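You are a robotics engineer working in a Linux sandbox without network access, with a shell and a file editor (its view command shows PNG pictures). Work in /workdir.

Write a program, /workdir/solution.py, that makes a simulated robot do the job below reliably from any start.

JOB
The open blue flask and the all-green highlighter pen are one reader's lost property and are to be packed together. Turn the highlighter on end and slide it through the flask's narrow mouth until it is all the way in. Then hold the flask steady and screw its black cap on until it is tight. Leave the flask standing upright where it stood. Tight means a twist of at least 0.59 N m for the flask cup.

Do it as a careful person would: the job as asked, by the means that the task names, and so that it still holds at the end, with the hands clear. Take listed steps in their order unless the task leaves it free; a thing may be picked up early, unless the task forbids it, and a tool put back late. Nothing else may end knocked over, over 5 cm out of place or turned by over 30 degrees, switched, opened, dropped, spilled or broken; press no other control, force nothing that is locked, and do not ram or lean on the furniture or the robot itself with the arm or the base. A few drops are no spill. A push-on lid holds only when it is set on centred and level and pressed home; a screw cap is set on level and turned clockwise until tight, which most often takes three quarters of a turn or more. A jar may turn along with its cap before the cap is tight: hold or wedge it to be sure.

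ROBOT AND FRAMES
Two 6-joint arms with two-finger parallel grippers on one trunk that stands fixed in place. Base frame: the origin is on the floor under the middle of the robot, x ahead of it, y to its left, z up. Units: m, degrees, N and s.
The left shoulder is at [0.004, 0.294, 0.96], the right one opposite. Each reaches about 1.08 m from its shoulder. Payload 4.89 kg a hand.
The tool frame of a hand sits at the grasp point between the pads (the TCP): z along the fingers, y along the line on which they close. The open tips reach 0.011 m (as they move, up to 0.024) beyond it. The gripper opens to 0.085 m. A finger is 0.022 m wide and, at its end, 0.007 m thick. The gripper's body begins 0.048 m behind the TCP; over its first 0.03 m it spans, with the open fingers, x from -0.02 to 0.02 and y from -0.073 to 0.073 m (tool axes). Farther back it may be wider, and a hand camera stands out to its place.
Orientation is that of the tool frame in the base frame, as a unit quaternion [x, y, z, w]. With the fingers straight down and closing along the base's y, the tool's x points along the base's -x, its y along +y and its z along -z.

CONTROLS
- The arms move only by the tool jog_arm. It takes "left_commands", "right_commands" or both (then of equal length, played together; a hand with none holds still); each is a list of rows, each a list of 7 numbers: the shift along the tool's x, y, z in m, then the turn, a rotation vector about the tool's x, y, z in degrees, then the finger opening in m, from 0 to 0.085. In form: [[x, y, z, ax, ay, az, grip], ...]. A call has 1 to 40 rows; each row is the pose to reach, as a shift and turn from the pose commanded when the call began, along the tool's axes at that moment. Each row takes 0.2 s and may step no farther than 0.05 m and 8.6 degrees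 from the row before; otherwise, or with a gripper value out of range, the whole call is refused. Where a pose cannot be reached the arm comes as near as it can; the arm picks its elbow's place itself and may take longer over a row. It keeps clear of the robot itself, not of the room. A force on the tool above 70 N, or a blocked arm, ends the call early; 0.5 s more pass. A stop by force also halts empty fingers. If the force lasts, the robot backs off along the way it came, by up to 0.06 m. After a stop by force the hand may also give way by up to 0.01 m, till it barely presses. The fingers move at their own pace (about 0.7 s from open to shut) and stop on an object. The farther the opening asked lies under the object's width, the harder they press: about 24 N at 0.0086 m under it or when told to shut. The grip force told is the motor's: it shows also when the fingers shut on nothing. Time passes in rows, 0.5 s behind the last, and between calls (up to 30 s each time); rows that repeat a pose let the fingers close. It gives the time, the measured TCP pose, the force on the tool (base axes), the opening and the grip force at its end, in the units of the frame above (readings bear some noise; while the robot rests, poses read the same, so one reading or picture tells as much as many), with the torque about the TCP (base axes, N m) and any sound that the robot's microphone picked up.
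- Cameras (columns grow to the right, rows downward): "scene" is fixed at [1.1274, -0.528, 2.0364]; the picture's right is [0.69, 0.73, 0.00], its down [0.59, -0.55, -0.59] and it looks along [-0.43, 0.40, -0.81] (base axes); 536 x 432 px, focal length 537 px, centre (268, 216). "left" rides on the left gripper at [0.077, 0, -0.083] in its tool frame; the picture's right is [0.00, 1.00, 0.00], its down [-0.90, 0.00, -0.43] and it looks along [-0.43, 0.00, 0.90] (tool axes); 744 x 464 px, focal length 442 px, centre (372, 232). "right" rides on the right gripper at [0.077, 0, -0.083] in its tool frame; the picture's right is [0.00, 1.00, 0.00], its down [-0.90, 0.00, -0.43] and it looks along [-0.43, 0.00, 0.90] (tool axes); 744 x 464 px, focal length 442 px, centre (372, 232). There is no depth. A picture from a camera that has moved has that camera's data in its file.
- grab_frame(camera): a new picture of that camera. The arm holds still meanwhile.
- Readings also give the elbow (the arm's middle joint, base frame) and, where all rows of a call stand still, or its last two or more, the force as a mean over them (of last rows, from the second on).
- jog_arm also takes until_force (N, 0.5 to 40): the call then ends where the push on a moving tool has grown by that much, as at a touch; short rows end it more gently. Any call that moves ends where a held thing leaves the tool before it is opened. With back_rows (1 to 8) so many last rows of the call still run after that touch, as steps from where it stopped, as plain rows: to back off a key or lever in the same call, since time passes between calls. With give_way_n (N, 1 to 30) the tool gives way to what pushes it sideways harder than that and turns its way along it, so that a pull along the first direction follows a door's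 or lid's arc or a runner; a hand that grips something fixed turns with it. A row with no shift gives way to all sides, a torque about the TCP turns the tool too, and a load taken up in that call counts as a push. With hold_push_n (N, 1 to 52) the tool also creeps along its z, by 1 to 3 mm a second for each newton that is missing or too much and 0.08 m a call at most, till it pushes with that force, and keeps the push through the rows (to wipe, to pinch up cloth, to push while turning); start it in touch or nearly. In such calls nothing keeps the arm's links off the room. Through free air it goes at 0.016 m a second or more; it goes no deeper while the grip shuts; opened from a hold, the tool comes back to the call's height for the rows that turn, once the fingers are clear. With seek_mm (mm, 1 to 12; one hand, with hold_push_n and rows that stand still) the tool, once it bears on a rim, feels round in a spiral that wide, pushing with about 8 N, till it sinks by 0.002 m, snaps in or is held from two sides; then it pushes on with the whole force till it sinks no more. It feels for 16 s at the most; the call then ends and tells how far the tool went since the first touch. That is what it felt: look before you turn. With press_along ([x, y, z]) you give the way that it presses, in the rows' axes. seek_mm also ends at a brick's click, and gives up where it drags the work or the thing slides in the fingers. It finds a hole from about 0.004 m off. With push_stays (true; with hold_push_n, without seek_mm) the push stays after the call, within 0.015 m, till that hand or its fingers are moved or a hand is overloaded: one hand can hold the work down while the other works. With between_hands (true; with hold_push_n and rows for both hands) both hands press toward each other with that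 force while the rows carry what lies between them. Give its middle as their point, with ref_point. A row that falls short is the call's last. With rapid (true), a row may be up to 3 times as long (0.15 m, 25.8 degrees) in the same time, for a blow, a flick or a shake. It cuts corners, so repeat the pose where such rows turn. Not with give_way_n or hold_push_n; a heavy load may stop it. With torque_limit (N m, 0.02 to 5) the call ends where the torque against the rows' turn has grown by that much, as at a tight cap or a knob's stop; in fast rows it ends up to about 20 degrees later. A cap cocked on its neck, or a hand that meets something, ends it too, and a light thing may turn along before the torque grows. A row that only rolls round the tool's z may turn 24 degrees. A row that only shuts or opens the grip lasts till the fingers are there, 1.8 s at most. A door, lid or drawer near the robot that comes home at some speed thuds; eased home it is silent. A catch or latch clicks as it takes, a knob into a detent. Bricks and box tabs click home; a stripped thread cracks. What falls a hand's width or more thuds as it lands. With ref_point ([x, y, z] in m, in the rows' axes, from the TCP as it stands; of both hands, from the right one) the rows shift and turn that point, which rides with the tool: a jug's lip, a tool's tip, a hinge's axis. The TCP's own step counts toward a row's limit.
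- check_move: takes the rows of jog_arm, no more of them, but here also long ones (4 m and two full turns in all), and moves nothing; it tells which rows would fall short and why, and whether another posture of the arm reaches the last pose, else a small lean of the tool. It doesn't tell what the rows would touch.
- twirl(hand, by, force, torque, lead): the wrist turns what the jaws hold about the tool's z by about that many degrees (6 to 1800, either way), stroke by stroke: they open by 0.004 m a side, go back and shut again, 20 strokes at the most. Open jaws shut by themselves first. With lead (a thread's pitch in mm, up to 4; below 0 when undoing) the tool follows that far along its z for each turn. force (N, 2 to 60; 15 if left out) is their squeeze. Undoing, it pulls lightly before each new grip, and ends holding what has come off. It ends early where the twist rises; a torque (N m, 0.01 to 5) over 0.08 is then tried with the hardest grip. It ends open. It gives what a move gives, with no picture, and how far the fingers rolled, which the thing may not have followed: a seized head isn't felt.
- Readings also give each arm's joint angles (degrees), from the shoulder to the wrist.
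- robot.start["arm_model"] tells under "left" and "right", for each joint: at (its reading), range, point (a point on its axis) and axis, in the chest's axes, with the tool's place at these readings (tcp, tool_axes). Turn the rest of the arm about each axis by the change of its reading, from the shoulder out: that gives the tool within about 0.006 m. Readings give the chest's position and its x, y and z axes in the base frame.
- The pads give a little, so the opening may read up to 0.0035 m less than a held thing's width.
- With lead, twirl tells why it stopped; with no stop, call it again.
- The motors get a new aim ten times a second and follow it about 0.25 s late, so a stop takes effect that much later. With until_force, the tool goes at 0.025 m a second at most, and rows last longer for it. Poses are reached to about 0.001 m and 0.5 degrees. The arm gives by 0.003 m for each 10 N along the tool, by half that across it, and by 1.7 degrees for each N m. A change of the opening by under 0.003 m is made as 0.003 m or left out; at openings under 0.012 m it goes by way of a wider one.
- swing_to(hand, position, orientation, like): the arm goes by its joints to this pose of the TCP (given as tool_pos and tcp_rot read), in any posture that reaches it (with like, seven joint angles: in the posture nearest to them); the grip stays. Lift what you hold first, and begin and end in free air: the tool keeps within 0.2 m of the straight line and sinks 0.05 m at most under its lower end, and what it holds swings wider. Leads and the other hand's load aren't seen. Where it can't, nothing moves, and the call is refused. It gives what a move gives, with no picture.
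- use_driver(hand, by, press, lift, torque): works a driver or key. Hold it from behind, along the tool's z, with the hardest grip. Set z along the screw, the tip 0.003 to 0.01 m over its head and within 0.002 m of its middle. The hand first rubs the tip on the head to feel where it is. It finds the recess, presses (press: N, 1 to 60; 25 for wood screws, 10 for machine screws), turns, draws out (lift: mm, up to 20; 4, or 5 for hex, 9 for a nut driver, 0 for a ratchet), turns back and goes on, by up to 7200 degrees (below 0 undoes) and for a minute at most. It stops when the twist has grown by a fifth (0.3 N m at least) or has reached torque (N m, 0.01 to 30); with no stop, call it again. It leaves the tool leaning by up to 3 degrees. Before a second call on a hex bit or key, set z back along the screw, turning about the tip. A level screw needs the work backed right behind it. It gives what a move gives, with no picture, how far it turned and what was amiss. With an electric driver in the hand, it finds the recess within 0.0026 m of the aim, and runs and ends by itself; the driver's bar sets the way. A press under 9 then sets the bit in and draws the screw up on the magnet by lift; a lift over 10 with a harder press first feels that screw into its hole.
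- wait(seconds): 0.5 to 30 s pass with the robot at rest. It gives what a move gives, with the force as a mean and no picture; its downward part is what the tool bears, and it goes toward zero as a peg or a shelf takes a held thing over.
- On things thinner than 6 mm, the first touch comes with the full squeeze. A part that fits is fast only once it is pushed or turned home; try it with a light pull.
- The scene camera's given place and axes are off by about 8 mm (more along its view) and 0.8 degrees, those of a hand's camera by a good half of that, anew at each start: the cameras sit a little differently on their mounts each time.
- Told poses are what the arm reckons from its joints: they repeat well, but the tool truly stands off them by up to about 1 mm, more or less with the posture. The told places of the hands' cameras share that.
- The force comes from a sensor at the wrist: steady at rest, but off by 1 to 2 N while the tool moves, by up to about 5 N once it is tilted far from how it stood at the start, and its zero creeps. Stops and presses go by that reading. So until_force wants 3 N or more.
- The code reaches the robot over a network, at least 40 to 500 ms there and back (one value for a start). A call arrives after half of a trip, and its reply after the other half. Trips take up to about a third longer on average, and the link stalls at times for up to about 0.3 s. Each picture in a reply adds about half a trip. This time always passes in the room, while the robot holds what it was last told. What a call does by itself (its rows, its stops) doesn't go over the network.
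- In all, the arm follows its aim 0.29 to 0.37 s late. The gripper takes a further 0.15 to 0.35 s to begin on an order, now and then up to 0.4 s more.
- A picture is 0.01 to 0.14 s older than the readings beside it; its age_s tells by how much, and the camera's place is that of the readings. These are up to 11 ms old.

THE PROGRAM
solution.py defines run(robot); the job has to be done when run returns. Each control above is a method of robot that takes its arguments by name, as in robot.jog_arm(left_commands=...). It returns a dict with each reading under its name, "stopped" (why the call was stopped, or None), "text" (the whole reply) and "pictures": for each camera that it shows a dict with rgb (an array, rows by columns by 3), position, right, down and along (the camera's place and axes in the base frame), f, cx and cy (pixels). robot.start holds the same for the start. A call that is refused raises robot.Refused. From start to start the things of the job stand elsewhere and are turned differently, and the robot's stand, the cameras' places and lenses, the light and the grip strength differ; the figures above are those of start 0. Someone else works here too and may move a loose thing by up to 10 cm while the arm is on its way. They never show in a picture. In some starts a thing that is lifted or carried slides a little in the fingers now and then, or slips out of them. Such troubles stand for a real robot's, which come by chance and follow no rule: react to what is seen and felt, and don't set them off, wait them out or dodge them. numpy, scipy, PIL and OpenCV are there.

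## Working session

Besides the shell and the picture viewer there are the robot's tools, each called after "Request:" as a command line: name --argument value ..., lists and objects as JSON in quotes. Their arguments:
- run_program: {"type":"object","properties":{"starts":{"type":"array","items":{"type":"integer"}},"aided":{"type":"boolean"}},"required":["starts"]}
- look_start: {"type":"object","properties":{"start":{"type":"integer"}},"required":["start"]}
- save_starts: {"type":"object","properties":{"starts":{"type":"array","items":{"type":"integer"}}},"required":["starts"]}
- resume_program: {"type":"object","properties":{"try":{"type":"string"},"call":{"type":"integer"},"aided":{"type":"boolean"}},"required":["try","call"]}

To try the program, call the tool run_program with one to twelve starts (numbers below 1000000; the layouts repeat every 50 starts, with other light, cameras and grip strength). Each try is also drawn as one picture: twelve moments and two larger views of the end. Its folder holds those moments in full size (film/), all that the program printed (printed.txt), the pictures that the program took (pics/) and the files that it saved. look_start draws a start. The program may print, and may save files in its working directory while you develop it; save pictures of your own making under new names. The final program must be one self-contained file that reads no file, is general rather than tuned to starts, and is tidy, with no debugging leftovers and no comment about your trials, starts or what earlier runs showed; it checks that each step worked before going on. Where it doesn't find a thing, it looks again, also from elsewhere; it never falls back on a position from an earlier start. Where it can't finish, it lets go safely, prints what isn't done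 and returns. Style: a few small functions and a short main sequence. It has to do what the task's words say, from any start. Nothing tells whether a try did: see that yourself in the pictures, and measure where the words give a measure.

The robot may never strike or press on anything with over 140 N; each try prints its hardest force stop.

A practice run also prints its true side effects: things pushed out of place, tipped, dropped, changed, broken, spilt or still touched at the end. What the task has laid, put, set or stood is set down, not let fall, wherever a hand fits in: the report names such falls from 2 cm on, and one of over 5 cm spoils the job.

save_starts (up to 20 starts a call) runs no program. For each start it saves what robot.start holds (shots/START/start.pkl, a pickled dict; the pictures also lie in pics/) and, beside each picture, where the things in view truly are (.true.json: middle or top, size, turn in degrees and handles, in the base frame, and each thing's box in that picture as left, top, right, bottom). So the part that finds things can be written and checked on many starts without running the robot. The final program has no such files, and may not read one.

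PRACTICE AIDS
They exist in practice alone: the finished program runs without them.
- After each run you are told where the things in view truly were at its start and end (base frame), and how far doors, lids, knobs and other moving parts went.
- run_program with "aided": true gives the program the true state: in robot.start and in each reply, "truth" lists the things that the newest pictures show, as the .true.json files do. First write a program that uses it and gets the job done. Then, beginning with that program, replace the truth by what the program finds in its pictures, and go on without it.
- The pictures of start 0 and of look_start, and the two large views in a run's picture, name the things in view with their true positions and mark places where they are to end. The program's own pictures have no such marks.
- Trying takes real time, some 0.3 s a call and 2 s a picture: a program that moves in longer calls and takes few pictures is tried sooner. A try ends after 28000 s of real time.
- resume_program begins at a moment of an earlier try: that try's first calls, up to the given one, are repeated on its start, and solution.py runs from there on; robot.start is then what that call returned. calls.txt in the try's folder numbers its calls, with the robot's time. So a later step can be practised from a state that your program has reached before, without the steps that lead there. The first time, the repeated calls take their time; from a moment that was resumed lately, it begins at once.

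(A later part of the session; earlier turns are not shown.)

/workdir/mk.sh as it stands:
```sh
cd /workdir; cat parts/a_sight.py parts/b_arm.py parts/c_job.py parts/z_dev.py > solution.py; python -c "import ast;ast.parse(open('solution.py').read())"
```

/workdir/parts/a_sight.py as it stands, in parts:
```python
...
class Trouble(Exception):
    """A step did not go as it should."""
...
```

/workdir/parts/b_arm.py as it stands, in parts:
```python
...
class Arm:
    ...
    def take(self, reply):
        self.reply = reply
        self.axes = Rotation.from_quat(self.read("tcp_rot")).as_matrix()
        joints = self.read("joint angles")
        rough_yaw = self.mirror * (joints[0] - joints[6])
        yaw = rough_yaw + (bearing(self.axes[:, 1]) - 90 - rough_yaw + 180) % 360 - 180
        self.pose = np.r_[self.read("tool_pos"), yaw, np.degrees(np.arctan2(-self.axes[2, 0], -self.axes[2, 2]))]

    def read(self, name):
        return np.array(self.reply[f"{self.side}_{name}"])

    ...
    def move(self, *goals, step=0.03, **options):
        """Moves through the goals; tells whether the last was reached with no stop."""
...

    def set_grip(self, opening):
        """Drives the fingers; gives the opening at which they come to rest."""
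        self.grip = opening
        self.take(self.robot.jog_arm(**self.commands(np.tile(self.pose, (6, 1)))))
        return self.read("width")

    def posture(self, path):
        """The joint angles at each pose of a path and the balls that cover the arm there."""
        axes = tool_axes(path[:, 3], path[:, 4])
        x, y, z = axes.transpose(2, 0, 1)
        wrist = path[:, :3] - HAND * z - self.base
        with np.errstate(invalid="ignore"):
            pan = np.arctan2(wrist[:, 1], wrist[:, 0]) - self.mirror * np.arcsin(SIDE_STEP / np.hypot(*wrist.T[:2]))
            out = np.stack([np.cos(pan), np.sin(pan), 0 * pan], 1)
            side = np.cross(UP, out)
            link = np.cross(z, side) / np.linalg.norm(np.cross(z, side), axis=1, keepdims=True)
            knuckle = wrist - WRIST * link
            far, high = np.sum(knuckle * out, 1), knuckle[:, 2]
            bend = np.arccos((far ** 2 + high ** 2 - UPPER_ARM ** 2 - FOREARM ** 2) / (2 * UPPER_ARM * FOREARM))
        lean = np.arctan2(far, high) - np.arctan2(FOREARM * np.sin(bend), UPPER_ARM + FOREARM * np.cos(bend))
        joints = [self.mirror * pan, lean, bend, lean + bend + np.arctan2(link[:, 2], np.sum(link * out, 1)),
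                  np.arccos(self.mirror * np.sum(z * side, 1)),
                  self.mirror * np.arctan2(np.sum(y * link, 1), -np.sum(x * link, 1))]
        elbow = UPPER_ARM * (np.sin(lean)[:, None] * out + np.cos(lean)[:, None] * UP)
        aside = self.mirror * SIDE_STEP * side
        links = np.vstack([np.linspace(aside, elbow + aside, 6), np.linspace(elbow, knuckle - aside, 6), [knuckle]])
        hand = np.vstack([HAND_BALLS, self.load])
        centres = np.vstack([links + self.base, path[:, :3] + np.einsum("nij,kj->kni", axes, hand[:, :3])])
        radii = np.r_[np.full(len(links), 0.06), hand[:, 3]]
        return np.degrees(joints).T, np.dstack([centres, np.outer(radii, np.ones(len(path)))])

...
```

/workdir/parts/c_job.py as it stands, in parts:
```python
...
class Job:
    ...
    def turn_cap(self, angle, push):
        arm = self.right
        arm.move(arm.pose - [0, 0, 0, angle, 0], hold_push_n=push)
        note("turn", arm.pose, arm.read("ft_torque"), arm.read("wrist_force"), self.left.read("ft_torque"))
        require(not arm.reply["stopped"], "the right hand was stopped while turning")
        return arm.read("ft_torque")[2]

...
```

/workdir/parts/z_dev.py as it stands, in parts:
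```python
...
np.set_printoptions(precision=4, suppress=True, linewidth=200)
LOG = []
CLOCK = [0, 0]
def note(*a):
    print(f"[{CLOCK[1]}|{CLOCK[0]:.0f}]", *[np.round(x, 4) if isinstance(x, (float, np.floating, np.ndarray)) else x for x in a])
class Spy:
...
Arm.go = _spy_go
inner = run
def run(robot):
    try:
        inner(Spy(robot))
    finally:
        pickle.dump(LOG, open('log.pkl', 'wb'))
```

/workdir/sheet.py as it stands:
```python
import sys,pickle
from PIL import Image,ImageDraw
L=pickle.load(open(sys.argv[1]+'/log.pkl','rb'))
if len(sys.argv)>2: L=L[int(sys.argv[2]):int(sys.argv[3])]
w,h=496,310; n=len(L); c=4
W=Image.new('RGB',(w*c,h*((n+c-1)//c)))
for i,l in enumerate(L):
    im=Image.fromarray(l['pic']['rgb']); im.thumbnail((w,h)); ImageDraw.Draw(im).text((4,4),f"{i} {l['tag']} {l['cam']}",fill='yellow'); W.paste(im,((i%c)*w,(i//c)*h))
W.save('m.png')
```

```bash
cd /workdir && cat runs/015_start3/printed.txt | cut -c1-170 | head -75; python sheet.py runs/015_start3
```

```text
[0|0]   T at highlighter [0.417 0.374 0.758] yaw 81.0 tilt 0
[0|0]   T at vacuum flask [ 0.379 -0.081  0.876] yaw 34.0 tilt 0
[2|5] go left park [0.42 0.5  1.18 0.   0.  ]
[4|9] go right look_down_on [ 0.322 -0.143  1.229 46.62   0.   ]
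[5|9] measure flask [ 0.3778 -0.0853  0.75  ] 0.5958
[7|15]   T at marker pen [0.35  0.057 0.759] yaw -90.0 tilt 0
[7|15]   T at flask cup [ 0.32  -0.3    0.783] yaw -90.0 tilt 0
[7|15] go right calibrate [  0.368   0.008   1.105 166.486   0.   ]
[10|22] go right calibrate [ 0.413 -0.048  1.128 46.486  0.   ]
[13|28] go right calibrate [  0.472  -0.09    1.105 -73.514   0.   ]
[14|28] calibrate [ 0.3786 -0.0809  0.75  ] [-0.0016  0.0016 -0.0034 -0.0042  0.0092  0.0083] 0.7812
[16|34] go right park [ 0.42 -0.5   1.18  0.    0.  ]
[18|37] go left look_down_on [ 0.336  0.388  1.117 -6.533  0.   ]
[23|48] go left approach [  0.425   0.413   0.874  80.546 -20.   ]
[27|56]   T held highlighter [17.2894 -0.0585 25.9446] tilt 2 pitch -19.7 z 0.759
[27|56] grasp highlighter 0.0168
[31|63] go right watch_flask [ 0.326 -0.278  1.2   75.    30.   ]
[34|72] go left approach [  0.368  -0.065   1.133 -57.546  70.   ]
[35|72] measure flask [ 0.379  -0.0812  0.75  ] 0.7188
[41|83] HEARD thud
[41|83]   T MOVED highlighter [ 0.377 -0.081  0.819] yaw -46.0 tilt 90 from [ 0.379 -0.081  0.999] L [0.3687, -0.0645, 1.0248] R [0.3261, -0.2786, 1.2014]
[45|92] go left park [0.42 0.5  1.18 0.   0.  ]
[48|98] go right look_down_on [ 0.322 -0.142  1.229 46.724  0.   ]
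[49|98] measure flask [ 0.379  -0.0816  0.75  ] 0.7667
[51|103] go right look_down_on [ 0.232 -0.334  1.109 26.45   0.   ]
[52|103] measure cap [ 0.3198 -0.3007  0.75  ] 0.9917
[54|108] go right approach [  0.336  -0.293   0.89   24.662 -10.   ]
[55|108] measure cap [ 0.3199 -0.3001  0.75  ] 0.9583
[58|116]   T held flask cup [-0.4343  0.538   1.045 ] tilt 0 pitch -9.8 z 0.783
[58|116] grasp cap 0.0736
[62|125] go right watch_flask [ 0.127 -0.122  1.172 55.    30.   ]
[63|125] measure flask [ 0.3795 -0.0816  0.75  ] 0.6333
[66|133] go left approach [  0.313  -0.021   0.911 -42.5    70.   ]
[67|133] measure flask [ 0.3796 -0.0816  0.75  ] 0.6354
[70|142] grasp flask 0.0724
[72|146] go right set_cap_on [  0.448  -0.098   1.088 -13.36   -9.786]
[73|146] stage [ 0.3786 -0.081   0.75  ] 0.775 [-0.0004 -0.0003 -0.0353] [-0.4588  1.1141  0.    ] 0.3167
[76|154] STOP stopped in row 4 (right hand): the force on the tool changed by as much as 
[76|154] down [-0.0002  0.0002 -0.0023]
[82|169]   T held flask cup [0.3681 0.3435 0.597 ] tilt 0 pitch 0.3 z 0.986
[83|170] turn [  0.3787  -0.0803   0.9865 174.8414   0.3486] [0.2  0.01 0.06] [-1.2 -0.8  7.6] [-0.05 -0.17  0.2 ]
[84|172] turn [  0.3788  -0.0801   0.9864 162.6208   0.244 ] [0.2  0.   0.06] [-1.2 -0.9  7.1] [-0.05 -0.17  0.2 ]
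[85|174] turn [  0.3788  -0.0803   0.9862 150.6759   0.2799] [0.24 0.02 0.06] [-1.2 -0.7  6.9] [-0.05 -0.17  0.2 ]
[86|176] turn [  0.379   -0.0801   0.9861 138.6731   0.188 ] [0.45 0.01 0.06] [-1.6 -0.1  9.1] [-0.05 -0.17  0.2 ]
[87|177] turn [  0.379   -0.0802   0.986  126.5107   0.1547] [ 0.47 -0.06  0.07] [-0.4  1.   6.6] [-0.05 -0.17  0.2 ]
[88|179] turn [  0.3791  -0.0803   0.9857 114.5913   0.0894] [ 0.47 -0.29  0.03] [0.  0.6 8.6] [-0.05 -0.17  0.2 ]
[89|181] turn [  0.3795  -0.0803   0.9856 102.6626  -0.0357] [ 0.52 -0.41  0.05] [0.3 0.5 8.2] [-0.05 -0.17  0.2 ]
[90|182] turn [ 0.38   -0.0805  0.9853 90.6485 -0.0824] [ 0.24 -0.83 -0.03] [0.4 1.2 7.3] [-0.05 -0.17  0.2 ]
[91|184] turn [ 0.3792 -0.0805  0.9853 78.5561 -0.4515] [ 0.18 -0.79  0.03] [1.8 0.6 7.7] [-0.05 -0.17  0.2 ]
[92|186] turn [ 0.38   -0.0808  0.9852 66.5868 -0.7933] [-0.05 -1.06 -0.03] [2.6 0.9 6.2] [-0.05 -0.17  0.2 ]
[93|188] turn [ 0.38   -0.0807  0.985  54.6705 -0.9268] [-0.14 -0.75  0.01] [ 2.4 -0.4  7.8] [-0.05 -0.17  0.2 ]
[94|189] turn [ 0.38   -0.081   0.9848 42.4552 -1.169 ] [-0.42 -0.7   0.06] [ 2.3 -0.2  8.7] [-0.05 -0.17  0.2 ]
[95|191] turn [ 0.3803 -0.0814  0.9846 30.4921 -1.698 ] [-0.41 -0.59  0.02] [2.9 0.1 8.1] [-0.05 -0.17  0.2 ]
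[96|193] turn [ 0.38   -0.0811  0.9844 18.4187 -1.7701] [-0.73 -0.57 -0.06] [ 2.5 -1.2  9.3] [-0.05 -0.17  0.2 ]
[97|194] turn [ 0.3798 -0.0814  0.9842  6.5419 -2.1939] [-0.78 -0.5   0.04] [3.7 0.2 8.2] [-0.05 -0.17  0.2 ]
[98|196] turn [ 0.3795 -0.0816  0.9841 -5.6109 -2.5115] [-0.93 -0.1  -0.05] [ 2.1 -1.3  7.9] [-0.05 -0.17  0.2 ]
[99|198] turn [  0.3795  -0.0815   0.9839 -17.3725  -3.094 ] [-1.06  0.1   0.  ] [ 2.8 -1.8  8.5] [-0.05 -0.17  0.2 ]
[100|200] turn [  0.3792  -0.0819   0.9837 -29.5442  -3.3059] [-0.63  0.05  0.07] [ 1.3 -0.7  7.1] [-0.05 -0.17  0.2 ]
[101|201] turn [  0.3793  -0.0816   0.9835 -41.4724  -3.4062] [-0.99  0.41  0.01] [ 2.6 -2.9  7.3] [-0.05 -0.17  0.2 ]
[102|203] turn [  0.3788  -0.0819   0.9834 -53.3879  -3.9976] [-0.86  0.49  0.06] [ 1.5 -2.1  9.6] [-0.05 -0.17  0.2 ]
[103|204] turn [  0.3787  -0.0814   0.9833 -65.4042  -4.0078] [-0.6   0.45  0.07] [ 0.  -3.4  6.4] [-0.05 -0.17  0.2 ]
[104|206]   T held flask cup [ 2.1117 -0.3505  0.2608] tilt 0 pitch -4.3 z 0.983
[104|206] turn [  0.3788  -0.082    0.9831 -77.5666  -4.3314] [-0.3   0.44 -0.04] [ 0.8 -3.   6.2] [-0.05 -0.17  0.2 ]
[105|208] turn [  0.3783  -0.0818   0.9831 -89.4333  -4.7009] [-0.26  0.65  0.07] [-0.3 -2.6  7.6] [-0.05 -0.17  0.2 ]
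[111|225]   T held flask cup [ 0.7261 -0.0076  3.0956] tilt 0 pitch 0.4 z 0.983
[112|227] turn [  0.3785  -0.081    0.9859 176.331    0.3401] [-0.19 -0.03  0.  ] [-1.4 -0.1  7.1] [-0.05 -0.17  0.2 ]
[113|229] turn [  0.3786  -0.0807   0.9858 164.1292   0.4542] [-0.1  -0.08  0.01] [-1.1 -0.3  6. ] [-0.05 -0.17  0.2 ]
[114|230] turn [  0.3786  -0.0805   0.9856 152.3448   0.4451] [-0.03  0.13  0.02] [-1.1 -1.3  9.8] [-0.05 -0.17  0.2 ]
[115|232] turn [  0.3785  -0.0805   0.9855 140.0142   0.3621] [-0.34  0.42  0.04] [-0.1  0.7  7.5] [-0.05 -0.17  0.2 ]
[116|234] turn [  0.3786  -0.0804   0.9854 128.3049   0.3593] [-0.07  0.31  0.23] [-0.4  1.6  9.6] [-0.05 -0.17  0.2 ]
[117|235] turn [  0.3786  -0.0803   0.9853 125.588    0.4107] [-0.42  0.5   0.3 ] [-5.1 -3.3 30.6] [-0.05 -0.17  0.2 ]
[118|237] turn [  0.3787  -0.0801   0.9852 122.7698   0.4115] [-0.18  0.32  0.25] [-2.9  0.2 27.4] [-0.05 -0.17  0.2 ]
[119|238] turn [  0.3787  -0.08     0.9852 120.0973   0.4697] [-0.16  0.35  0.34] [-3.3 -0.2 27.6] [-0.05 -0.17  0.2 ]
[120|240] turn [  0.3787  -0.0799   0.9852 117.0702   0.4128] [-0.23  0.31  0.7 ] [-5.  -1.1 30.5] [-0.05 -0.17  0.2 ]
[121|241] turn [  0.3788  -0.0798   0.9851 114.2399   0.379 ] [-0.21  0.29  0.6 ] [-4.2 -0.6 30.2] [-0.05 -0.17  0.2 ]
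```

View /workdir/m.png

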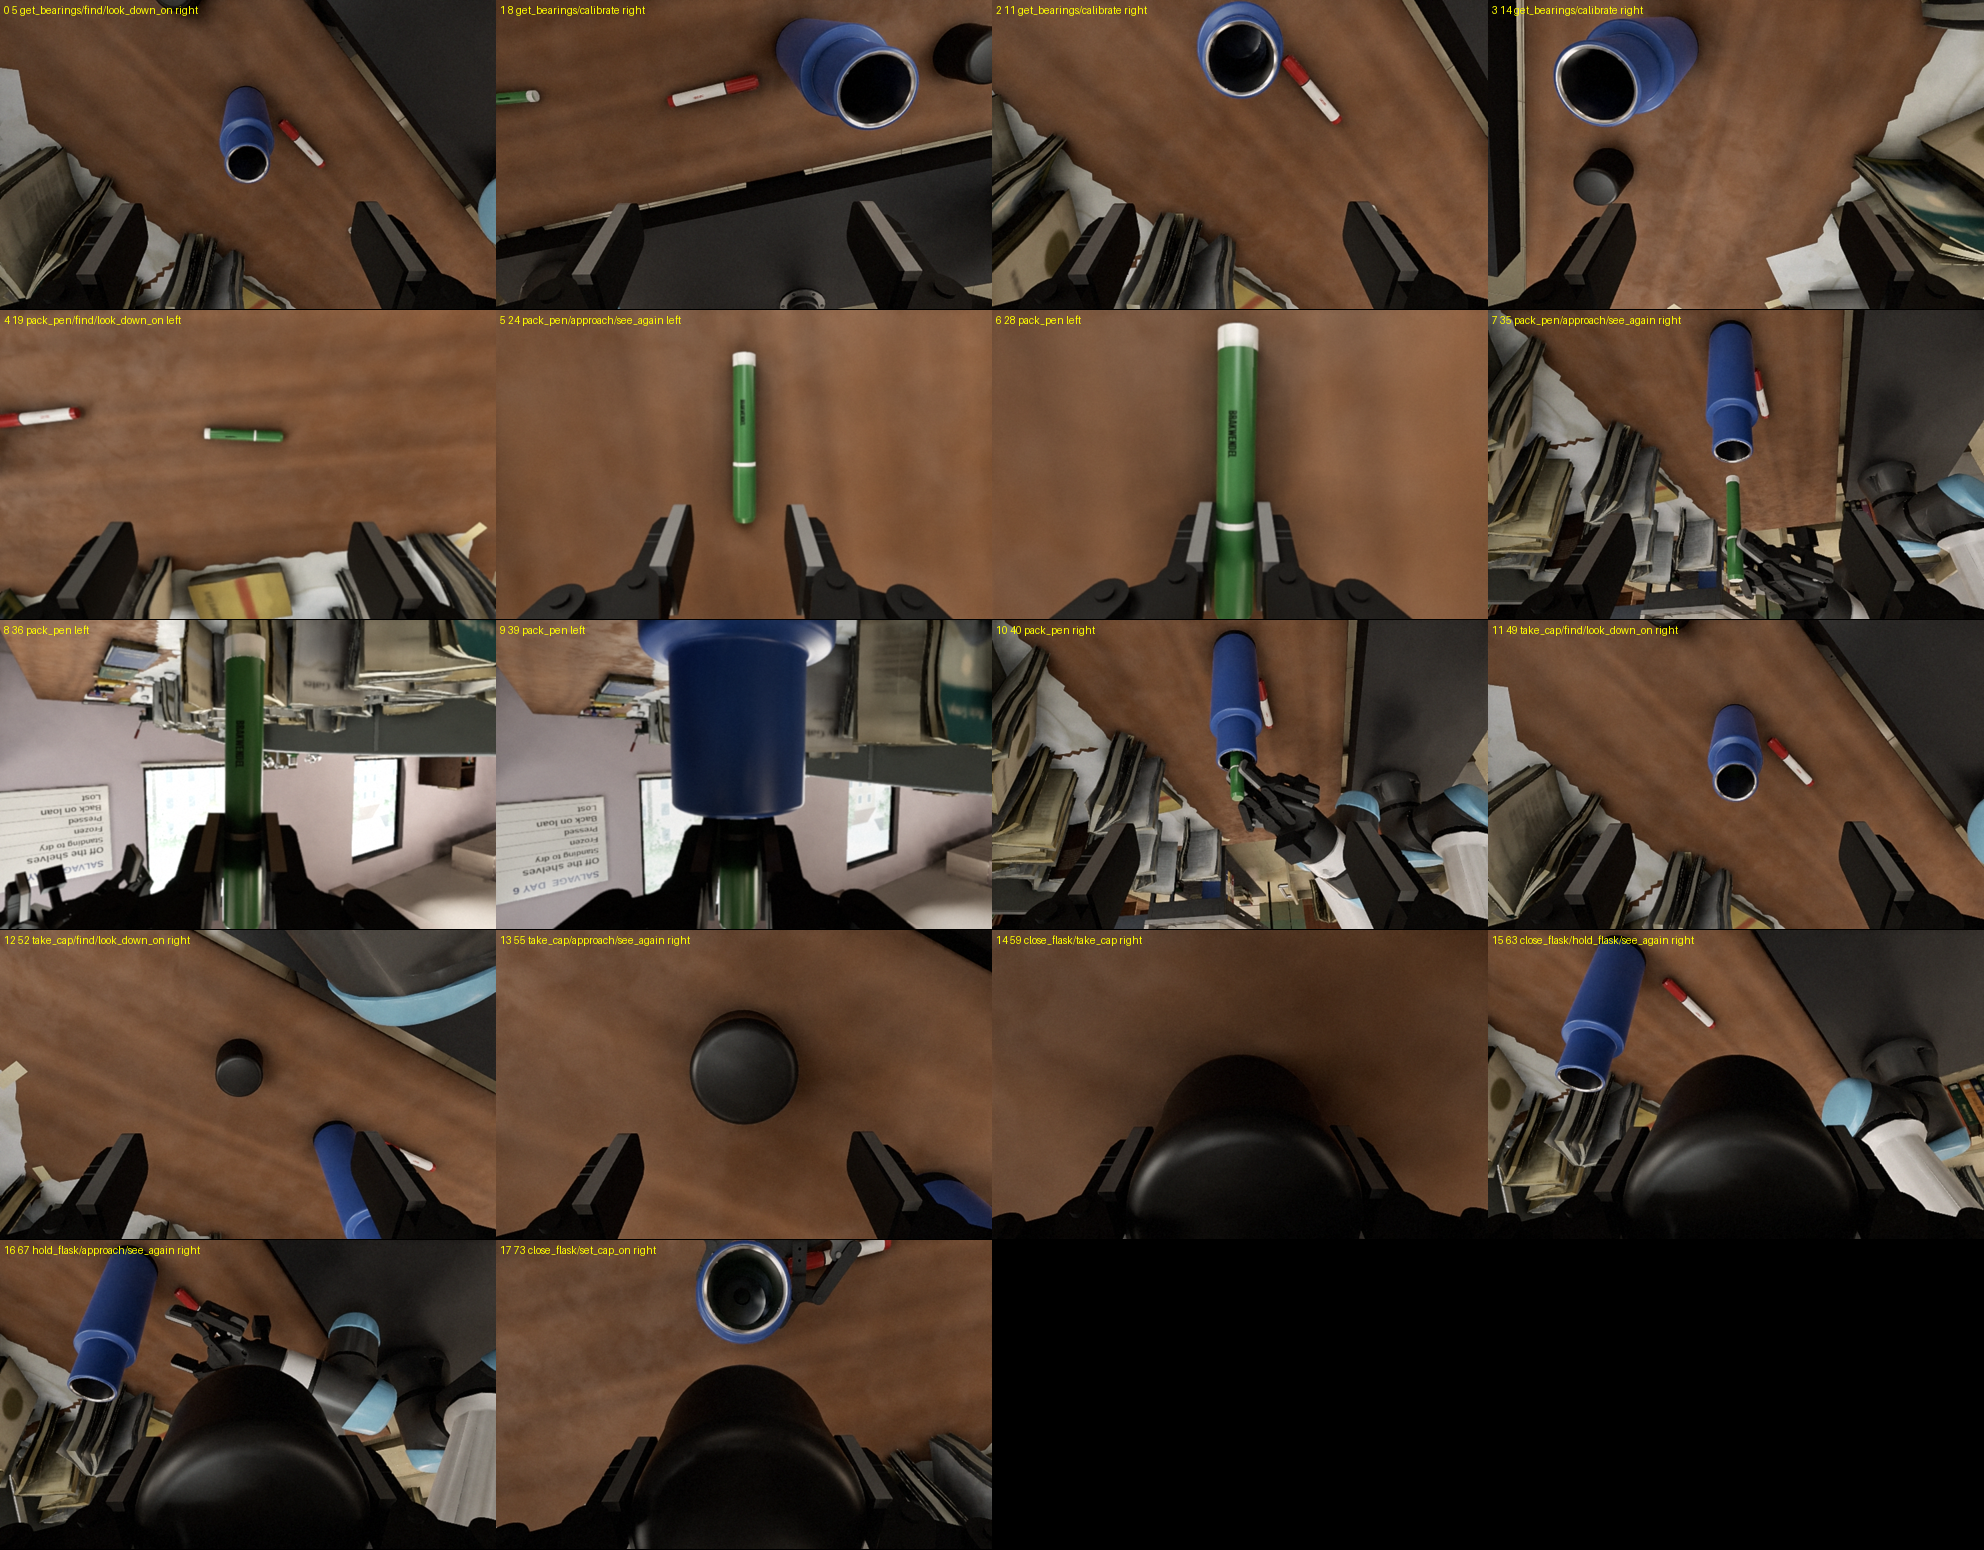

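```bash
cd /workdir && python - <<'EOF'
s=open('parts/b_arm.py').read()
a=s.index('    def set_grip'); b=s.index('    def posture')
s=s[:a]+'''    def roll(self, angle, rows=3, **options):
        """Turns the hand about its fingers' line, clockwise as seen from the wrist."""
        command = [[0, 0, 0, 0, 0, angle * min(1, row / 2), self.grip] for row in range(1, rows + 1)]
        self.take(self.robot.jog_arm(**{f"{self.side}_commands": command}, **options))

    def set_grip(self, opening):
        """Drives the fingers; gives the opening at which they come to rest."""
        self.grip = opening
        self.roll(0, rows=6)
        return self.read("width")

'''+s[b:]
open('parts/b_arm.py','w').write(s)
s=open('parts/c_job.py').read()
s=s.replace("arm.move(arm.pose - [0, 0, 0, angle, 0], hold_push_n=push)","arm.roll(angle, hold_push_n=push)")
s=s.replace('''note("turn", arm.pose, arm.read("ft_torque"), arm.read("wrist_force"), self.left.read("ft_torque"))''','''note("turn", arm.pose, arm.read("ft_torque"), arm.read("wrist_force"), [t.get('yaw') for t in arm.reply.get('truth', []) if 'flask' in t['name']])''')
open('parts/c_job.py','w').write(s)
s=open('parts/z_dev.py').read()
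s=s.replace('''else x for x in a])''','''else x for x in a], file=NOTES, flush=True)''').replace("LOG = []\n","LOG = []\nNOTES = open('notes.txt', 'w')\n")
s=s.replace("inner = run\n","""inner = run
_T = Trouble.__init__
def _spy_T(self, *a):
    _T(self, *a); note('TROUBLE', *a)
Trouble.__init__ = _spy_T
""")
open('parts/z_dev.py','w').write(s)
EOF
sh mk.sh
cat > rep.py <<'EOF'
import sys,glob,re,numpy as np
a=int(sys.argv[1]); b=int(sys.argv[2]) if len(sys.argv)>2 else 9999
for d in sorted(glob.glob('runs/*_start*')):
    n=int(d[5:].split('_')[0])
    if not a<=n<=b: continue
    print('==',d)
    try: L=open(d+'/notes.txt').read().split('\n')
    except: continue
    tq=[];held={};turns=0;fy=[]
    for l in L:
        if ' turn ' in l:
            g=re.findall(r'\[([^\]]*)\]',l); tq.append(float(g[2].split()[2])); z=float(g[1].split()[2]); turns+=1; fy.append(g[4]); z0=z if turns==1 else z0
        elif 'T held' in l:
            k=l.split('held ')[1][:5]
            if k in held and not turns: print('  ',l[:130])
            held[k]=1
        elif re.search('MOVED|TROUBLE|seek|check_move|stage|down \[|NOTE',l) and not ('MOVED highlighter' in l and '0.819' in l) and not (turns and 'flask cup' in l): print('  ',re.sub(' +',' ',l)[:190])
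        if 'grasp' in l: held={k:v for k,v in held.items()}
    if tq: print('   turns',turns,'z',z0,z,'T',tq[-9:],'yaw',fy[0],'->',fy[-1])
EOF
```

```text
(no output)
```

Request:
run_program --starts '[0,1,2,4,5,6,7,8,9,10,11,12]' --aided true

```text
start 0: the program ran to its end; ended at 272 s after 136 calls; force stops 0; side effects: none; picture: runs/016_start0/film.png
truly, at the start (base frame, m): highlighter middle [0.684, 0.388, 0.758], turned 21.0 degrees; vacuum flask middle [0.729, -0.105, 0.876], turned 155.0 degrees
truly, at the end (base frame, m): highlighter middle [0.732, -0.107, 0.819], turned -42.0 degrees; vacuum flask middle [0.73, -0.106, 0.876], turned 153.0 degrees
Done: the highlighter is in the flask and the cap is tight.

start 1: the program ran to its end; ended at 333 s after 186 calls; force stops 0; side effects: none; picture: runs/016_start1/film.png
truly, at the start (base frame, m): highlighter middle [0.232, 0.197, 0.758], turned 150.0 degrees; vacuum flask middle [0.3, -0.034, 0.876], turned -43.0 degrees
truly, at the end (base frame, m): highlighter middle [0.302, -0.031, 0.816], turned 129.0 degrees; vacuum flask middle [0.3, -0.033, 0.876], turned -44.0 degrees
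Trouble with putting the highlighter in the flask: the left hand was stopped short
Trouble with putting the highlighter in the flask: the left hand was stopped short
Done: the highlighter is in the flask and the cap is tight.

start 2: the program ran to its end; ended at 250 s after 135 calls; force stops 0; side effects: none; picture: runs/016_start2/film.png
truly, at the start (base frame, m): highlighter middle [0.417, 0.55, 0.758], turned -116.0 degrees; vacuum flask middle [0.353, -0.072, 0.876], turned -19.0 degrees
truly, at the end (base frame, m): highlighter middle [0.353, -0.072, 0.819], turned -38.0 degrees; vacuum flask middle [0.354, -0.072, 0.876], turned -18.0 degrees
Done: the highlighter is in the flask and the cap is tight.

start 4: the program ran to its end; ended at 310 s after 161 calls; force stops 0; side effects: none; picture: runs/016_start4/film.png
truly, at the start (base frame, m): highlighter middle [0.375, 0.389, 0.758], turned -141.0 degrees; vacuum flask middle [0.326, -0.147, 0.876], turned 140.0 degrees
truly, at the end (base frame, m): highlighter middle [0.336, -0.158, 0.819], turned 143.0 degrees; vacuum flask middle [0.326, -0.147, 0.876], turned 140.0 degrees; flask cup middle [0.326, -0.147, 0.982], turned 132.0 degrees
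Trouble with putting the highlighter in the flask: the fingers missed the highlighter
Done: the highlighter is in the flask and the cap is tight.

start 5: the program ran to its end; ended at 275 s after 138 calls; force stops 0; side effects: none; picture: runs/016_start5/film.png
truly, at the start (base frame, m): highlighter middle [0.349, 0.376, 0.758], turned -168.0 degrees; vacuum flask middle [0.413, -0.344, 0.876], turned 171.0 degrees
truly, at the end (base frame, m): highlighter middle [0.412, -0.342, 0.819], turned -64.0 degrees; vacuum flask middle [0.413, -0.344, 0.876], turned 170.0 degrees; flask cup middle [0.413, -0.344, 0.982], turned -49.0 degrees
Done: the highlighter is in the flask and the cap is tight.

start 6: the program ran to its end; ended at 244 s after 134 calls; force stops 0; side effects: none; picture: runs/016_start6/film.png
truly, at the start (base frame, m): highlighter middle [0.349, 0.645, 0.758], turned 48.0 degrees; vacuum flask middle [0.313, -0.112, 0.876], turned 73.0 degrees
truly, at the end (base frame, m): highlighter middle [0.315, -0.113, 0.819], turned -53.0 degrees; vacuum flask middle [0.316, -0.112, 0.876], turned 76.0 degrees; flask cup middle [0.316, -0.112, 0.982], turned -60.0 degrees
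Done: the highlighter is in the flask and the cap is tight.

start 7: the program ran to its end; ended at 293 s after 134 calls; force stops 0; side effects: none; picture: runs/016_start7/film.png
truly, at the start (base frame, m): highlighter middle [0.35, 0.09, 0.758], turned 7.0 degrees; vacuum flask middle [0.401, -0.192, 0.876], turned 32.0 degrees
truly, at the end (base frame, m): highlighter middle [0.403, -0.193, 0.819], turned -56.0 degrees; vacuum flask middle [0.401, -0.192, 0.876], turned 32.0 degrees; flask cup middle [0.401, -0.192, 0.982], turned -118.0 degrees
Done: the highlighter is in the flask and the cap is tight.

start 8: the program ran to its end; ended at 302 s after 136 calls; force stops 0; side effects: none; picture: runs/016_start8/film.png
truly, at the start (base frame, m): highlighter middle [0.683, 0.377, 0.758], turned -106.0 degrees; vacuum flask middle [0.734, -0.106, 0.876], turned 135.0 degrees
truly, at the end (base frame, m): highlighter middle [0.733, -0.106, 0.819], turned -31.0 degrees; vacuum flask middle [0.734, -0.105, 0.876], turned 136.0 degrees
Done: the highlighter is in the flask and the cap is tight.

start 9: the program ran to its end; ended at 281 s after 135 calls; force stops 0; side effects: none; picture: runs/016_start9/film.png
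truly, at the start (base frame, m): highlighter middle [0.375, 0.41, 0.758], turned 124.0 degrees; vacuum flask middle [0.365, -0.204, 0.876], turned 129.0 degrees
truly, at the end (base frame, m): highlighter middle [0.367, -0.201, 0.819], turned -58.0 degrees; vacuum flask middle [0.367, -0.203, 0.876], turned 129.0 degrees; flask cup middle [0.367, -0.203, 0.982], turned -99.0 degrees
Done: the highlighter is in the flask and the cap is tight.

start 10: the program ran to its end; ended at 283 s after 142 calls; force stops 0; side effects: none; picture: runs/016_start10/film.png
truly, at the start (base frame, m): highlighter middle [0.481, 0.248, 0.758], turned 151.0 degrees; vacuum flask middle [0.466, -0.057, 0.876], turned 88.0 degrees
truly, at the end (base frame, m): highlighter middle [0.467, -0.055, 0.819], turned -12.0 degrees; vacuum flask middle [0.466, -0.056, 0.876], turned 79.0 degrees
Done: the highlighter is in the flask and the cap is tight.

start 11: the program crashed; ended at 124 s after 65 calls; force stops 0; side effects: left vacuum flask/cap is still touched; picture: runs/016_start11/film.png
truly, at the start (base frame, m): highlighter middle [0.473, 0.086, 0.758], turned -116.0 degrees; vacuum flask middle [0.273, -0.043, 0.876], turned -33.0 degrees
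truly, at the end (base frame, m): highlighter middle [0.273, -0.043, 0.819], turned -90.0 degrees; vacuum flask middle [0.273, -0.043, 0.876], turned -33.0 degrees; flask cup middle [0.403, -0.286, 0.783], turned -80.0 degrees; marker pen middle [0.4, 0.066, 0.759], turned -90.0 degrees
Trouble with screwing the cap on tight: the right hand was stopped short
Traceback (most recent call last):
  File "solution.py", line 693, in run
    step()
    ~~~~^^
  File "solution.py", line 678, in close_flask
    self.take_cap()
    ~~~~~~~~~~~~~^^
  File "solution.py", line 586, in take_cap
    arm.reach(shifted(arm.pose, 0.06 * UP), step=0.015)
    ~~~~~~~~~^^^^^^^^^^^^^^^^^^^^^^^^^^^^^^^^^^^^^^^^^^
  File "solution.py", line 313, in reach
    require(self.move(*goals, **options), f"the {self.side} hand was stopped short")
    ~~~~~~~^^^^^^^^^^^^^^^^^^^^^^^^^^^^^^^^^^^^^^^^^^^^^^^^^^^^^^^^^^^^^^^^^^^^^^^^^
  File "solution.py", line 25, in require
    raise Trouble(complaint)
<run_path>.Trouble: the right hand was stopped short

During handling of the above exception, another exception occurred:

Traceback (most recent call last):
  File "solution.py", line 767, in run
    inner(Spy(robot))
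    ~~~~~^^^^^^^^^^^^
  File "solution.py", line 697, in run
    job.let_go()
    ~~~~~~~~~~^^
  File "solution.py", line 532, in let_go
    self.go(arm, [[shifted(pose, 0.03 * UP)]])
    ~~~~~~~^^^^^^^^^^^^^^^^^^^^^^^^^^^^^^^^^^^
  File "solution.py", line 439, in go
    return arm.go(options, self.obstacles(arm), np.vstack([self.obstacles(arm, but=touching), keep_out]))
           ~~~~~~^^^^^^^^^^^^^^^^^^^^^^^^^^^^^^^^^^^^^^^^^^^^^^^^^^^^^^^^^^^^^^^^^^^^^^^^^^^^^^^^^^^^^^^^
  File "solution.py", line 758, in _spy_go
    p = _go(self, *a, **k); note('go', self.side, traceback.extract_stack()[-3].name, np.round(p[0], 3)); return p
  File "solution.py", line 388, in go
    self.reach(*route)
    ~~~~~~~~~~^^^^^^^^
  File "solution.py", line 313, in reach
    require(self.move(*goals, **options), f"the {self.side} hand was stopped short")
    ~~~~~~~^^^^^^^^^^^^^^^^^^^^^^^^^^^^^^^^^^^^^^^^^^^^^^^^^^^^^^^^^^^^^^^^^^^^^^^^^
  File "solution.py", line 25, in require
    raise Trouble(complaint)
<run_path>.Trouble: the right hand was stopped short

start 12: the program ran to its end; ended at 181 s after 94 calls; force stops 1, the hardest at 75 N; side effects: none; picture: runs/016_start12/film.png
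truly, at the start (base frame, m): highlighter middle [0.411, 0.292, 0.758], turned 18.0 degrees; vacuum flask middle [0.619, -0.05, 0.876], turned -90.0 degrees
truly, at the end (base frame, m): highlighter middle [0.648, 0.19, 0.768], turned 0.0 degrees; vacuum flask middle [0.619, -0.05, 0.876], turned -90.0 degrees
Trouble with putting the highlighter in the flask: the left hand was stopped short
Trouble with putting the highlighter in the flask: the left hand was stopped short
Trouble with putting the highlighter in the flask: the left hand was stopped short
Not done: putting the highlighter in the flask; screwing the cap on tight
```

```bash
cd /workdir && python rep.py 16 16
```

```text
== runs/016_start0
   [61|121]   T held flask cup [ 0.0315 -0.0983  5.3488] tilt 8 pitch 8.1 z 1.114
   [73|146] stage [ 0.7285 -0.1052 0.75 ] 0.6479 [-0.0005 0.0004 -0.0389] [-0.01 -1.2015 0. ] 0.2833
   [76|154] down [ 0.0001 0.0003 -0.0013]
   [82|170]   T held flask cup [ 1.0718 -0.3033  0.5092] tilt 0 pitch -0.5 z 0.986
   turns 35 z 0.9862 0.9809 T [0.07, 0.22, 0.19, 0.39, 0.38, 0.57, 0.66, 0.75, 0.81] yaw 155.0, -129.0 -> 152.0, -109.0
== runs/016_start1
   [24|46] T MOVED highlighter [0.308 0.185 0.759] yaw 148.0 tilt 0 from [0.232 0.197 0.758] L [0.2596, 0.184, 0.8064] R [0.4192, -0.5, 1.1795]
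   [25|47] TROUBLE the left hand was stopped short
   [53|94] T MOVED highlighter [0.314 0.185 0.759] yaw 148.0 tilt 0 from [0.31 0.187 0.759] L [0.3269, 0.176, 0.8292] R [0.42, -0.5001, 1.1801]
   [53|94] TROUBLE the left hand was stopped short
   [75|135]   T held highlighter [12.1936  0.626  24.5011] tilt 10 pitch -19.9 z 0.759
   [81|145]   T held highlighter [10.233  -0.0971 29.2986] tilt 27 pitch 7.7 z 1.08
   [86|155]   T held highlighter [10.346  -0.1156 31.7326] tilt 86 pitch 69.9 z 1.005
   [89|158] T MOVED highlighter [ 0.302 -0.033 0.817] yaw 130.0 tilt 68 from [ 0.304 -0.039 1.005] L [0.2863, -0.0196, 1.0256] R [0.2462, -0.2327, 1.2009]
   [122|219] stage [ 0.3001 -0.0345 0.75 ] 0.7875 [-0.0004 0. -0.035 ] [-1.3493 1.252 0. ] 0.3167
   [125|225] down [-0.0001 0. -0.0015]
   [131|242]   T held flask cup [ 0.5662 -0.1479  0.4976] tilt 0 pitch 0.2 z 0.986
   [179|318] T MOVED highlighter [ 0.303 -0.031 0.816] yaw 129.0 tilt 67 from [ 0.302 -0.033 0.817] L [0.3012, -0.0285, 0.8797] R [0.4201, -0.4996, 1.1803]
   turns 35 z 0.9864 0.9796 T [0.06, 0.22, 0.25, 0.27, 0.45, 0.49, 0.64, 0.76, 0.9] yaw -43.0, 138.0 -> -45.0, 158.0
== runs/016_start10
   [24|48] T MOVED highlighter [0.517 0.211 0.759] yaw 151.0 tilt 0 from [0.481 0.248 0.758] L [0.5041, 0.2394, 0.8061] R [0.4193, -0.4995, 1.18]
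   [25|50] T MOVED highlighter [0.517 0.213 0.758] yaw 143.0 tilt 54 from [0.517 0.211 0.759] L [0.4939, 0.2437, 0.778] R [0.4193, -0.4995, 1.18]
   [72|143] stage [ 0.467 -0.0566 0.75 ] 0.7208 [-0.0004 -0.0002 -0.0352] [0.2025 0.0696 0. ] 0.3
   [75|151] down [-0.0003 0. -0.0019]
   [81|167]   T held flask cup [-0.7622  0.4008  0.1962] tilt 0 pitch -0.2 z 0.986
   turns 36 z 0.986 0.9798 T [0.26, 0.07, 0.62, 0.49, 0.66, 0.73, 0.52, 0.79, 0.9] yaw 88.0, -128.0 -> 78.0, -116.0
== runs/016_start11
   [33|62] check_move no: row 11, 12, 13, 14, 15, 16, 17, 18, 19 (row 11: the arm would meet the robot's body; short by 0.03 m and 7.0 degrees; no clear posture reaches the last pose from here;
   [63|118]   T held flask cup [-31.9724   2.2802  61.3086] tilt 0 pitch 0.2 z 0.783
   [63|118] TROUBLE the right hand was stopped short
   [65|124] T MOVED flask cup [ 0.403 -0.286 0.783] yaw -80.0 tilt 0 from [ 0.399 -0.286 0.783] L [0.4189, 0.5011, 1.1795] R [0.3729, -0.2997, 0.8391]
   [65|124] TROUBLE the right hand was stopped short
== runs/016_start12
   [32|63] T MOVED marker pen [0.595 0.15 0.76 ] yaw -90.0 tilt 34 from [0.589 0.15 0.759] L [0.4894, 0.1942, 1.1094] R [0.5655, -0.2483, 1.1995]
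   [32|63] TROUBLE the left hand was stopped short
   [33|65] T MOVED highlighter [0.567 0.182 0.768] yaw 4.0 tilt 71 from [0.562 0.179 0.781] L [0.4895, 0.1942, 1.1094] R [0.5655, -0.2483, 1.1995]
   [33|65] T MOVED marker pen [0.613 0.15 0.759] yaw -89.0 tilt 144 from [0.595 0.15 0.76 ] L [0.4895, 0.1942, 1.1094] R [0.5655, -0.2483, 1.1995]
   [57|111]   T held highlighter [24.7248 -0.1735 19.2027] tilt 72 pitch -19.6 z 0.768
   [59|113]   T held highlighter [ 6.6658  0.0765 42.5044] tilt 76 pitch -20.2 z 0.8
   [63|119] T MOVED highlighter [0.648 0.19 0.768] yaw 0.0 tilt 72 from [0.576 0.184 0.8 ] L [0.5961, 0.1844, 0.9622] R [0.5655, -0.2478, 1.1997]
   [63|119] T MOVED marker pen [0.61 0.15 0.76] yaw -90.0 tilt 126 from [0.613 0.15 0.759] L [0.5961, 0.1844, 0.9622] R [0.5655, -0.2478, 1.1997]
   [63|119] TROUBLE the left hand was stopped short
   [84|160] TROUBLE the left hand was stopped short
== runs/016_start2
   [73|133] stage [ 0.3542 -0.0722 0.75 ] 0.7229 [ 0.0004 0. -0.0357] [ 0.4456 -0.0538 0. ] 0.3
   [76|140] down [-0.0004 0.0001 -0.0024]
   [82|157]   T held flask cup [ 0.0679 -0.2923 -0.2999] tilt 0 pitch -0.1 z 0.986
   turns 34 z 0.9856 0.98 T [0.07, 0.07, 0.23, 0.31, 0.4, 0.53, 0.63, 0.73, 0.85] yaw -19.0, 179.0 -> -20.0, -159.0
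== runs/016_start4
   [24|46] T MOVED highlighter [0.39 0.471 0.758] yaw -157.0 tilt 54 from [0.375 0.389 0.758] L [0.3957, 0.4065, 0.8062] R [0.4202, -0.5003, 1.1797]
   [26|51] TROUBLE the fingers missed the highlighter
   [58|112]   T held highlighter [11.2496 -0.5068 27.3247] tilt 92 pitch 70.0 z 1.113
   [88|171]   T held flask cup [0.771  0.1142 3.3679] tilt 22 pitch 30.1 z 1.169
   [99|192] stage [ 0.3259 -0.147 0.75 ] 0.6521 [ 0.0009 -0.0005 -0.0382] [-0.6594 -0.8771 0. ] 0.3
   [102|199] down [-0.0001 0.0001 -0.0024]
   [108|215]   T held flask cup [-1.0005 -0.095  -0.006 ] tilt 0 pitch -0.3 z 0.986
   turns 33 z 0.986 0.9862 T [0.06, 0.08, 0.07, 0.21, 0.37, 0.47, 0.59, 0.69, 0.81] yaw 140.0, 109.0 -> 139.0, 131.0
== runs/016_start5
   [17|34] check_move no: row 9, 10, 11, 12, 13, 14, 15 (row 9: the arm would meet the robot's body; short by 0.01 m and 0.0 degrees; no clear posture reaches the last pose from here; it does w
   [75|152] stage [ 0.4133 -0.3445 0.75 ] 0.6667 [-0.0007 0.0001 -0.0343] [-0.0622 -0.6221 0. ] 0.3167
   [78|160] down [ 0.0003 -0.0008 -0.001 ]
   [84|175]   T held flask cup [0.7988 0.278  1.0023] tilt 0 pitch -0.1 z 0.986
   turns 35 z 0.9869 0.9825 T [0.07, 0.06, 0.12, 0.56, 0.73, 0.7, 0.78, 0.61, 0.93] yaw 171.0, -54.0 -> 169.0, -50.0
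== runs/016_start6
   [70|128] T MOVED vacuum flask [ 0.316 -0.111 0.877] yaw 75.0 tilt 1 from [ 0.313 -0.112 0.876] L [0.3119, -0.1064, 0.8804] R [0.0615, -0.1525, 1.173]
   [73|132] stage [ 0.318 -0.1096 0.75 ] 0.7333 [ 0.0003 0.0001 -0.0352] [0.3351 0.7015 0. ] 0.3167
   [76|139] down [ 0.0004 -0.0001 -0.002 ]
   [82|154]   T held flask cup [-0.3458  0.361   0.1008] tilt 1 pitch 0.0 z 0.986
   turns 33 z 0.9862 0.9854 T [0.07, 0.09, 0.08, 0.23, 0.34, 0.47, 0.6, 0.69, 0.83] yaw 75.0, -84.0 -> 74.0, -61.0
== runs/016_start7
   [73|161] stage [ 0.4014 -0.192 0.75 ] 0.7812 [ 0.0002 0.0001 -0.0351] [ 1.2258 -0.8876 0. ] 0.325
   [76|169] down [-0.0003 0.0003 -0.0017]
   [82|186]   T held flask cup [-0.4936  0.0797 -0.0011] tilt 0 pitch -0.1 z 0.986
   turns 33 z 0.9858 0.985 T [0.07, 0.03, 0.05, 0.25, 0.18, 0.47, 0.38, 0.64, 0.82] yaw 33.0, -141.0 -> 32.0, -118.0
== runs/016_start8
   [74|167] stage [ 0.7333 -0.1054 0.75 ] 0.6958 [-0.0006 0.0002 -0.0353] [0.0279 0.372 0. ] 0.3
   [77|176] down [-0.0002 0. -0.0026]
   [83|192]   T held flask cup [0.4256 0.262  0.4003] tilt 0 pitch -0.1 z 0.986
   turns 33 z 0.9863 0.985 T [0.02, 0.07, 0.05, 0.22, 0.3, 0.45, 0.51, 0.59, 0.85] yaw 136.0, -118.0 -> 135.0, -96.0
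== runs/016_start9
   [69|147] T MOVED vacuum flask [ 0.367 -0.204 0.877] yaw 130.0 tilt 1 from [ 0.365 -0.204 0.876] L [0.3653, -0.2005, 0.8808] R [0.1144, -0.1568, 1.1712]
   [72|152] stage [ 0.3682 -0.2041 0.75 ] 0.6292 [-0.0007 -0.0004 -0.0337] [-0.1233 -0.2766 0. ] 0.3917
   [75|160] down [-0.0003 -0.0001 -0.0005]
   [81|176]   T held flask cup [-0.2234 -0.4578  0.2013] tilt 0 pitch -0.2 z 0.986
   [122|249] T MOVED vacuum flask [ 0.368 -0.202 0.877] yaw 128.0 tilt 0 from [ 0.367 -0.204 0.877] L [0.3661, -0.1994, 0.8802] R [0.3677, -0.2032, 0.9809]
   turns 35 z 0.986 0.9809 T [0.09, 0.24, 0.19, 0.31, 0.42, 0.54, 0.66, 0.76, 0.92] yaw 129.0, -122.0 -> 128.0, -101.0/workdir/rep.py:17: SyntaxWarning: invalid escape sequence '\['
  elif re.search('MOVED|TROUBLE|seek|check_move|stage|down \[|NOTE',l) and not ('MOVED highlighter' in l and '0.819' in l) and not (turns and 'flask cup' in l): print('  ',re.sub(' +',' ',l)[:190])
```

```bash
cd /workdir && sed -i "s/re.search('MOVED/re.search(r'MOVED/" rep.py; for s in 12 11; do echo == $s; grep -v " turn " runs/016_start$s/notes.txt | sed 's/  */ /g' | cut -c1-175 | tail -n +11; done; sed -n 24,34p runs/016_start12/calls.txt | cut -c1-200
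```

```text
== 12
[16|33] go right park [ 0.42 -0.5 1.18 0. 0. ]
[18|37] go left look_down_on [ 0.341 0.323 1.117 -19.019 0. ]
[22|45] go left approach [ 0.452 0.304 0.874 18.005 -20. ]
[26|52] T held highlighter [19.3569 0.2071 26.5935] tilt 0 pitch -19.7 z 0.759
[26|52] grasp highlighter 0.0168
[30|59] go right watch_flask [ 0.566 -0.248 1.2 75. 30. ]
[32|63] STOP stopped in row 15 (left hand): the held thing left the tool; the commanded 
[32|63] HEARD thud
[32|63] T MOVED highlighter [0.562 0.179 0.781] yaw 2.0 tilt 73 from [0.411 0.292 0.819] L [0.4894, 0.1942, 1.1094] R [0.5655, -0.2483, 1.1995]
[32|63] T MOVED marker pen [0.595 0.15 0.76 ] yaw -90.0 tilt 34 from [0.589 0.15 0.759] L [0.4894, 0.1942, 1.1094] R [0.5655, -0.2483, 1.1995]
[32|63] TROUBLE the left hand was stopped short
[33|65] T MOVED highlighter [0.567 0.182 0.768] yaw 4.0 tilt 71 from [0.562 0.179 0.781] L [0.4895, 0.1942, 1.1094] R [0.5655, -0.2483, 1.1995]
[33|65] T MOVED marker pen [0.613 0.15 0.759] yaw -89.0 tilt 144 from [0.595 0.15 0.76 ] L [0.4895, 0.1942, 1.1094] R [0.5655, -0.2483, 1.1995]
[36|72] go right park [ 0.42 -0.5 1.18 0. 0. ]
[41|83] go left park [0.42 0.5 1.18 0. 0. ]
[44|88] go right park [ 0.42 -0.5 1.18 0. 0. ]
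[46|92] go left look_down_on [ 0.337 0.322 1.117 -19.453 0. ]
[49|96] go left look_down_on [ 0.506 0.214 1.117 -24.761 0. ]
[53|103] go left approach [ 0.613 0.182 0.874 2.053 -20. ]
[57|111] T held highlighter [24.7248 -0.1735 19.2027] tilt 72 pitch -19.6 z 0.768
[57|111] grasp highlighter 0.0164
[59|113] T held highlighter [ 6.6658 0.0765 42.5044] tilt 76 pitch -20.2 z 0.8
[61|118] go right watch_flask [ 0.566 -0.248 1.2 75. 30. ]
[63|119] STOP stopped in row 5 (left hand): the held thing left the tool; the commanded p
[63|119] T MOVED highlighter [0.648 0.19 0.768] yaw 0.0 tilt 72 from [0.576 0.184 0.8 ] L [0.5961, 0.1844, 0.9622] R [0.5655, -0.2478, 1.1997]
[63|119] T MOVED marker pen [0.61 0.15 0.76] yaw -90.0 tilt 126 from [0.613 0.15 0.759] L [0.5961, 0.1844, 0.9622] R [0.5655, -0.2478, 1.1997]
[63|119] TROUBLE the left hand was stopped short
[67|128] go right park [ 0.42 -0.5 1.18 0. 0. ]
[72|140] go left park [0.42 0.5 1.18 0. 0. ]
[75|145] go right park [ 0.42 -0.5 1.18 0. 0. ]
[77|150] go left look_down_on [ 0.498 0.219 1.117 -24.667 0. ]
[80|153] go left look_down_on [ 0.583 0.219 1.117 -21.01 0. ]
[84|160] STOP stopped in row 16 (left hand): the force on the tool passed its limit at 75
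[84|160] TROUBLE the left hand was stopped short
[88|166] go right park [ 0.42 -0.5 1.18 0. 0. ]
[93|179] go left park [0.42 0.5 1.18 0. 0. ]
== 11
[14|27] calibrate [ 0.2732 -0.0431 0.75 ] [ 0.0046 -0.0015 0.0027 0.0001 0.0025 0.0081] 0.7188
[16|33] go right park [ 0.42 -0.5 1.18 0. 0. ]
[18|38] go left look_down_on [ 0.397 0.142 1.117 -39.497 0. ]
[23|47] go left approach [ 0.455 0.06 0.874 -115.375 -20. ]
[26|52] go left approach [ 0.464 0.05 0.874 -115.484 -20. ]
[30|60] T held highlighter [14.9331 -0.6393 24.7628] tilt 1 pitch -19.9 z 0.759
[30|60] grasp highlighter 0.0168
[33|62] check_move no: row 11, 12, 13, 14, 15, 16, 17, 18, 19 (row 11: the arm would meet the robot's body; short by 0.03 m and 7.0 degrees; no clear posture reaches the last 
[35|67] go right watch_flask [ 0.291 -0.247 1.2 95. 30. ]
[38|75] go left approach [ 0.275 -0.024 1.133 -95.28 70. ]
[39|75] measure flask [ 0.2726 -0.042 0.75 ] 0.7125
[45|85] HEARD thud
[45|85] T MOVED highlighter [ 0.273 -0.043 0.819] yaw -88.0 tilt 89 from [ 0.273 -0.041 1.003] L [0.2744, -0.0228, 1.0256] R [0.291, -0.2466, 1.2006]
[48|92] go left park [0.42 0.5 1.18 0. 0. ]
[51|99] go right look_down_on [ 0.232 -0.115 1.229 60.649 0. ]
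[52|99] measure flask [ 0.2729 -0.0431 0.75 ] 0.7729
[54|103] go right look_down_on [ 0.299 -0.32 1.109 22.743 0. ]
[55|103] measure cap [ 0.3698 -0.2997 0.75 ] 0.9333
[57|107] go right approach [ 0.368 -0.3 0.892 21.223 0. ]
[58|107] measure cap [ 0.3698 -0.3 0.75 ] 0.85
[61|116] T held flask cup [-0.7537 -0.2915 1.8965] tilt 0 pitch -0.2 z 0.783
[61|116] grasp cap 0.0736
[63|118] STOP stopped in row 6 (right hand): the held thing left the tool; the commanded 
[63|118] T held flask cup [-31.9724 2.2802 61.3086] tilt 0 pitch 0.2 z 0.783
[63|118] TROUBLE the right hand was stopped short
[65|124] T MOVED flask cup [ 0.403 -0.286 0.783] yaw -80.0 tilt 0 from [ 0.399 -0.286 0.783] L [0.4189, 0.5011, 1.1795] R [0.3729, -0.2997, 0.8391]
[65|124] TROUBLE the right hand was stopped short
24 47.0 s jog_arm
25 49.4 s jog_arm
26 52.0 s jog_arm
27 52.2 s grab_frame
28 54.3 s jog_arm
29 54.5 s check_move
30 58.9 s jog_arm
31 59.1 s check_move
32 63.2 s jog_arm
33 65.2 s jog_arm
34 67.4 s jog_arm
```

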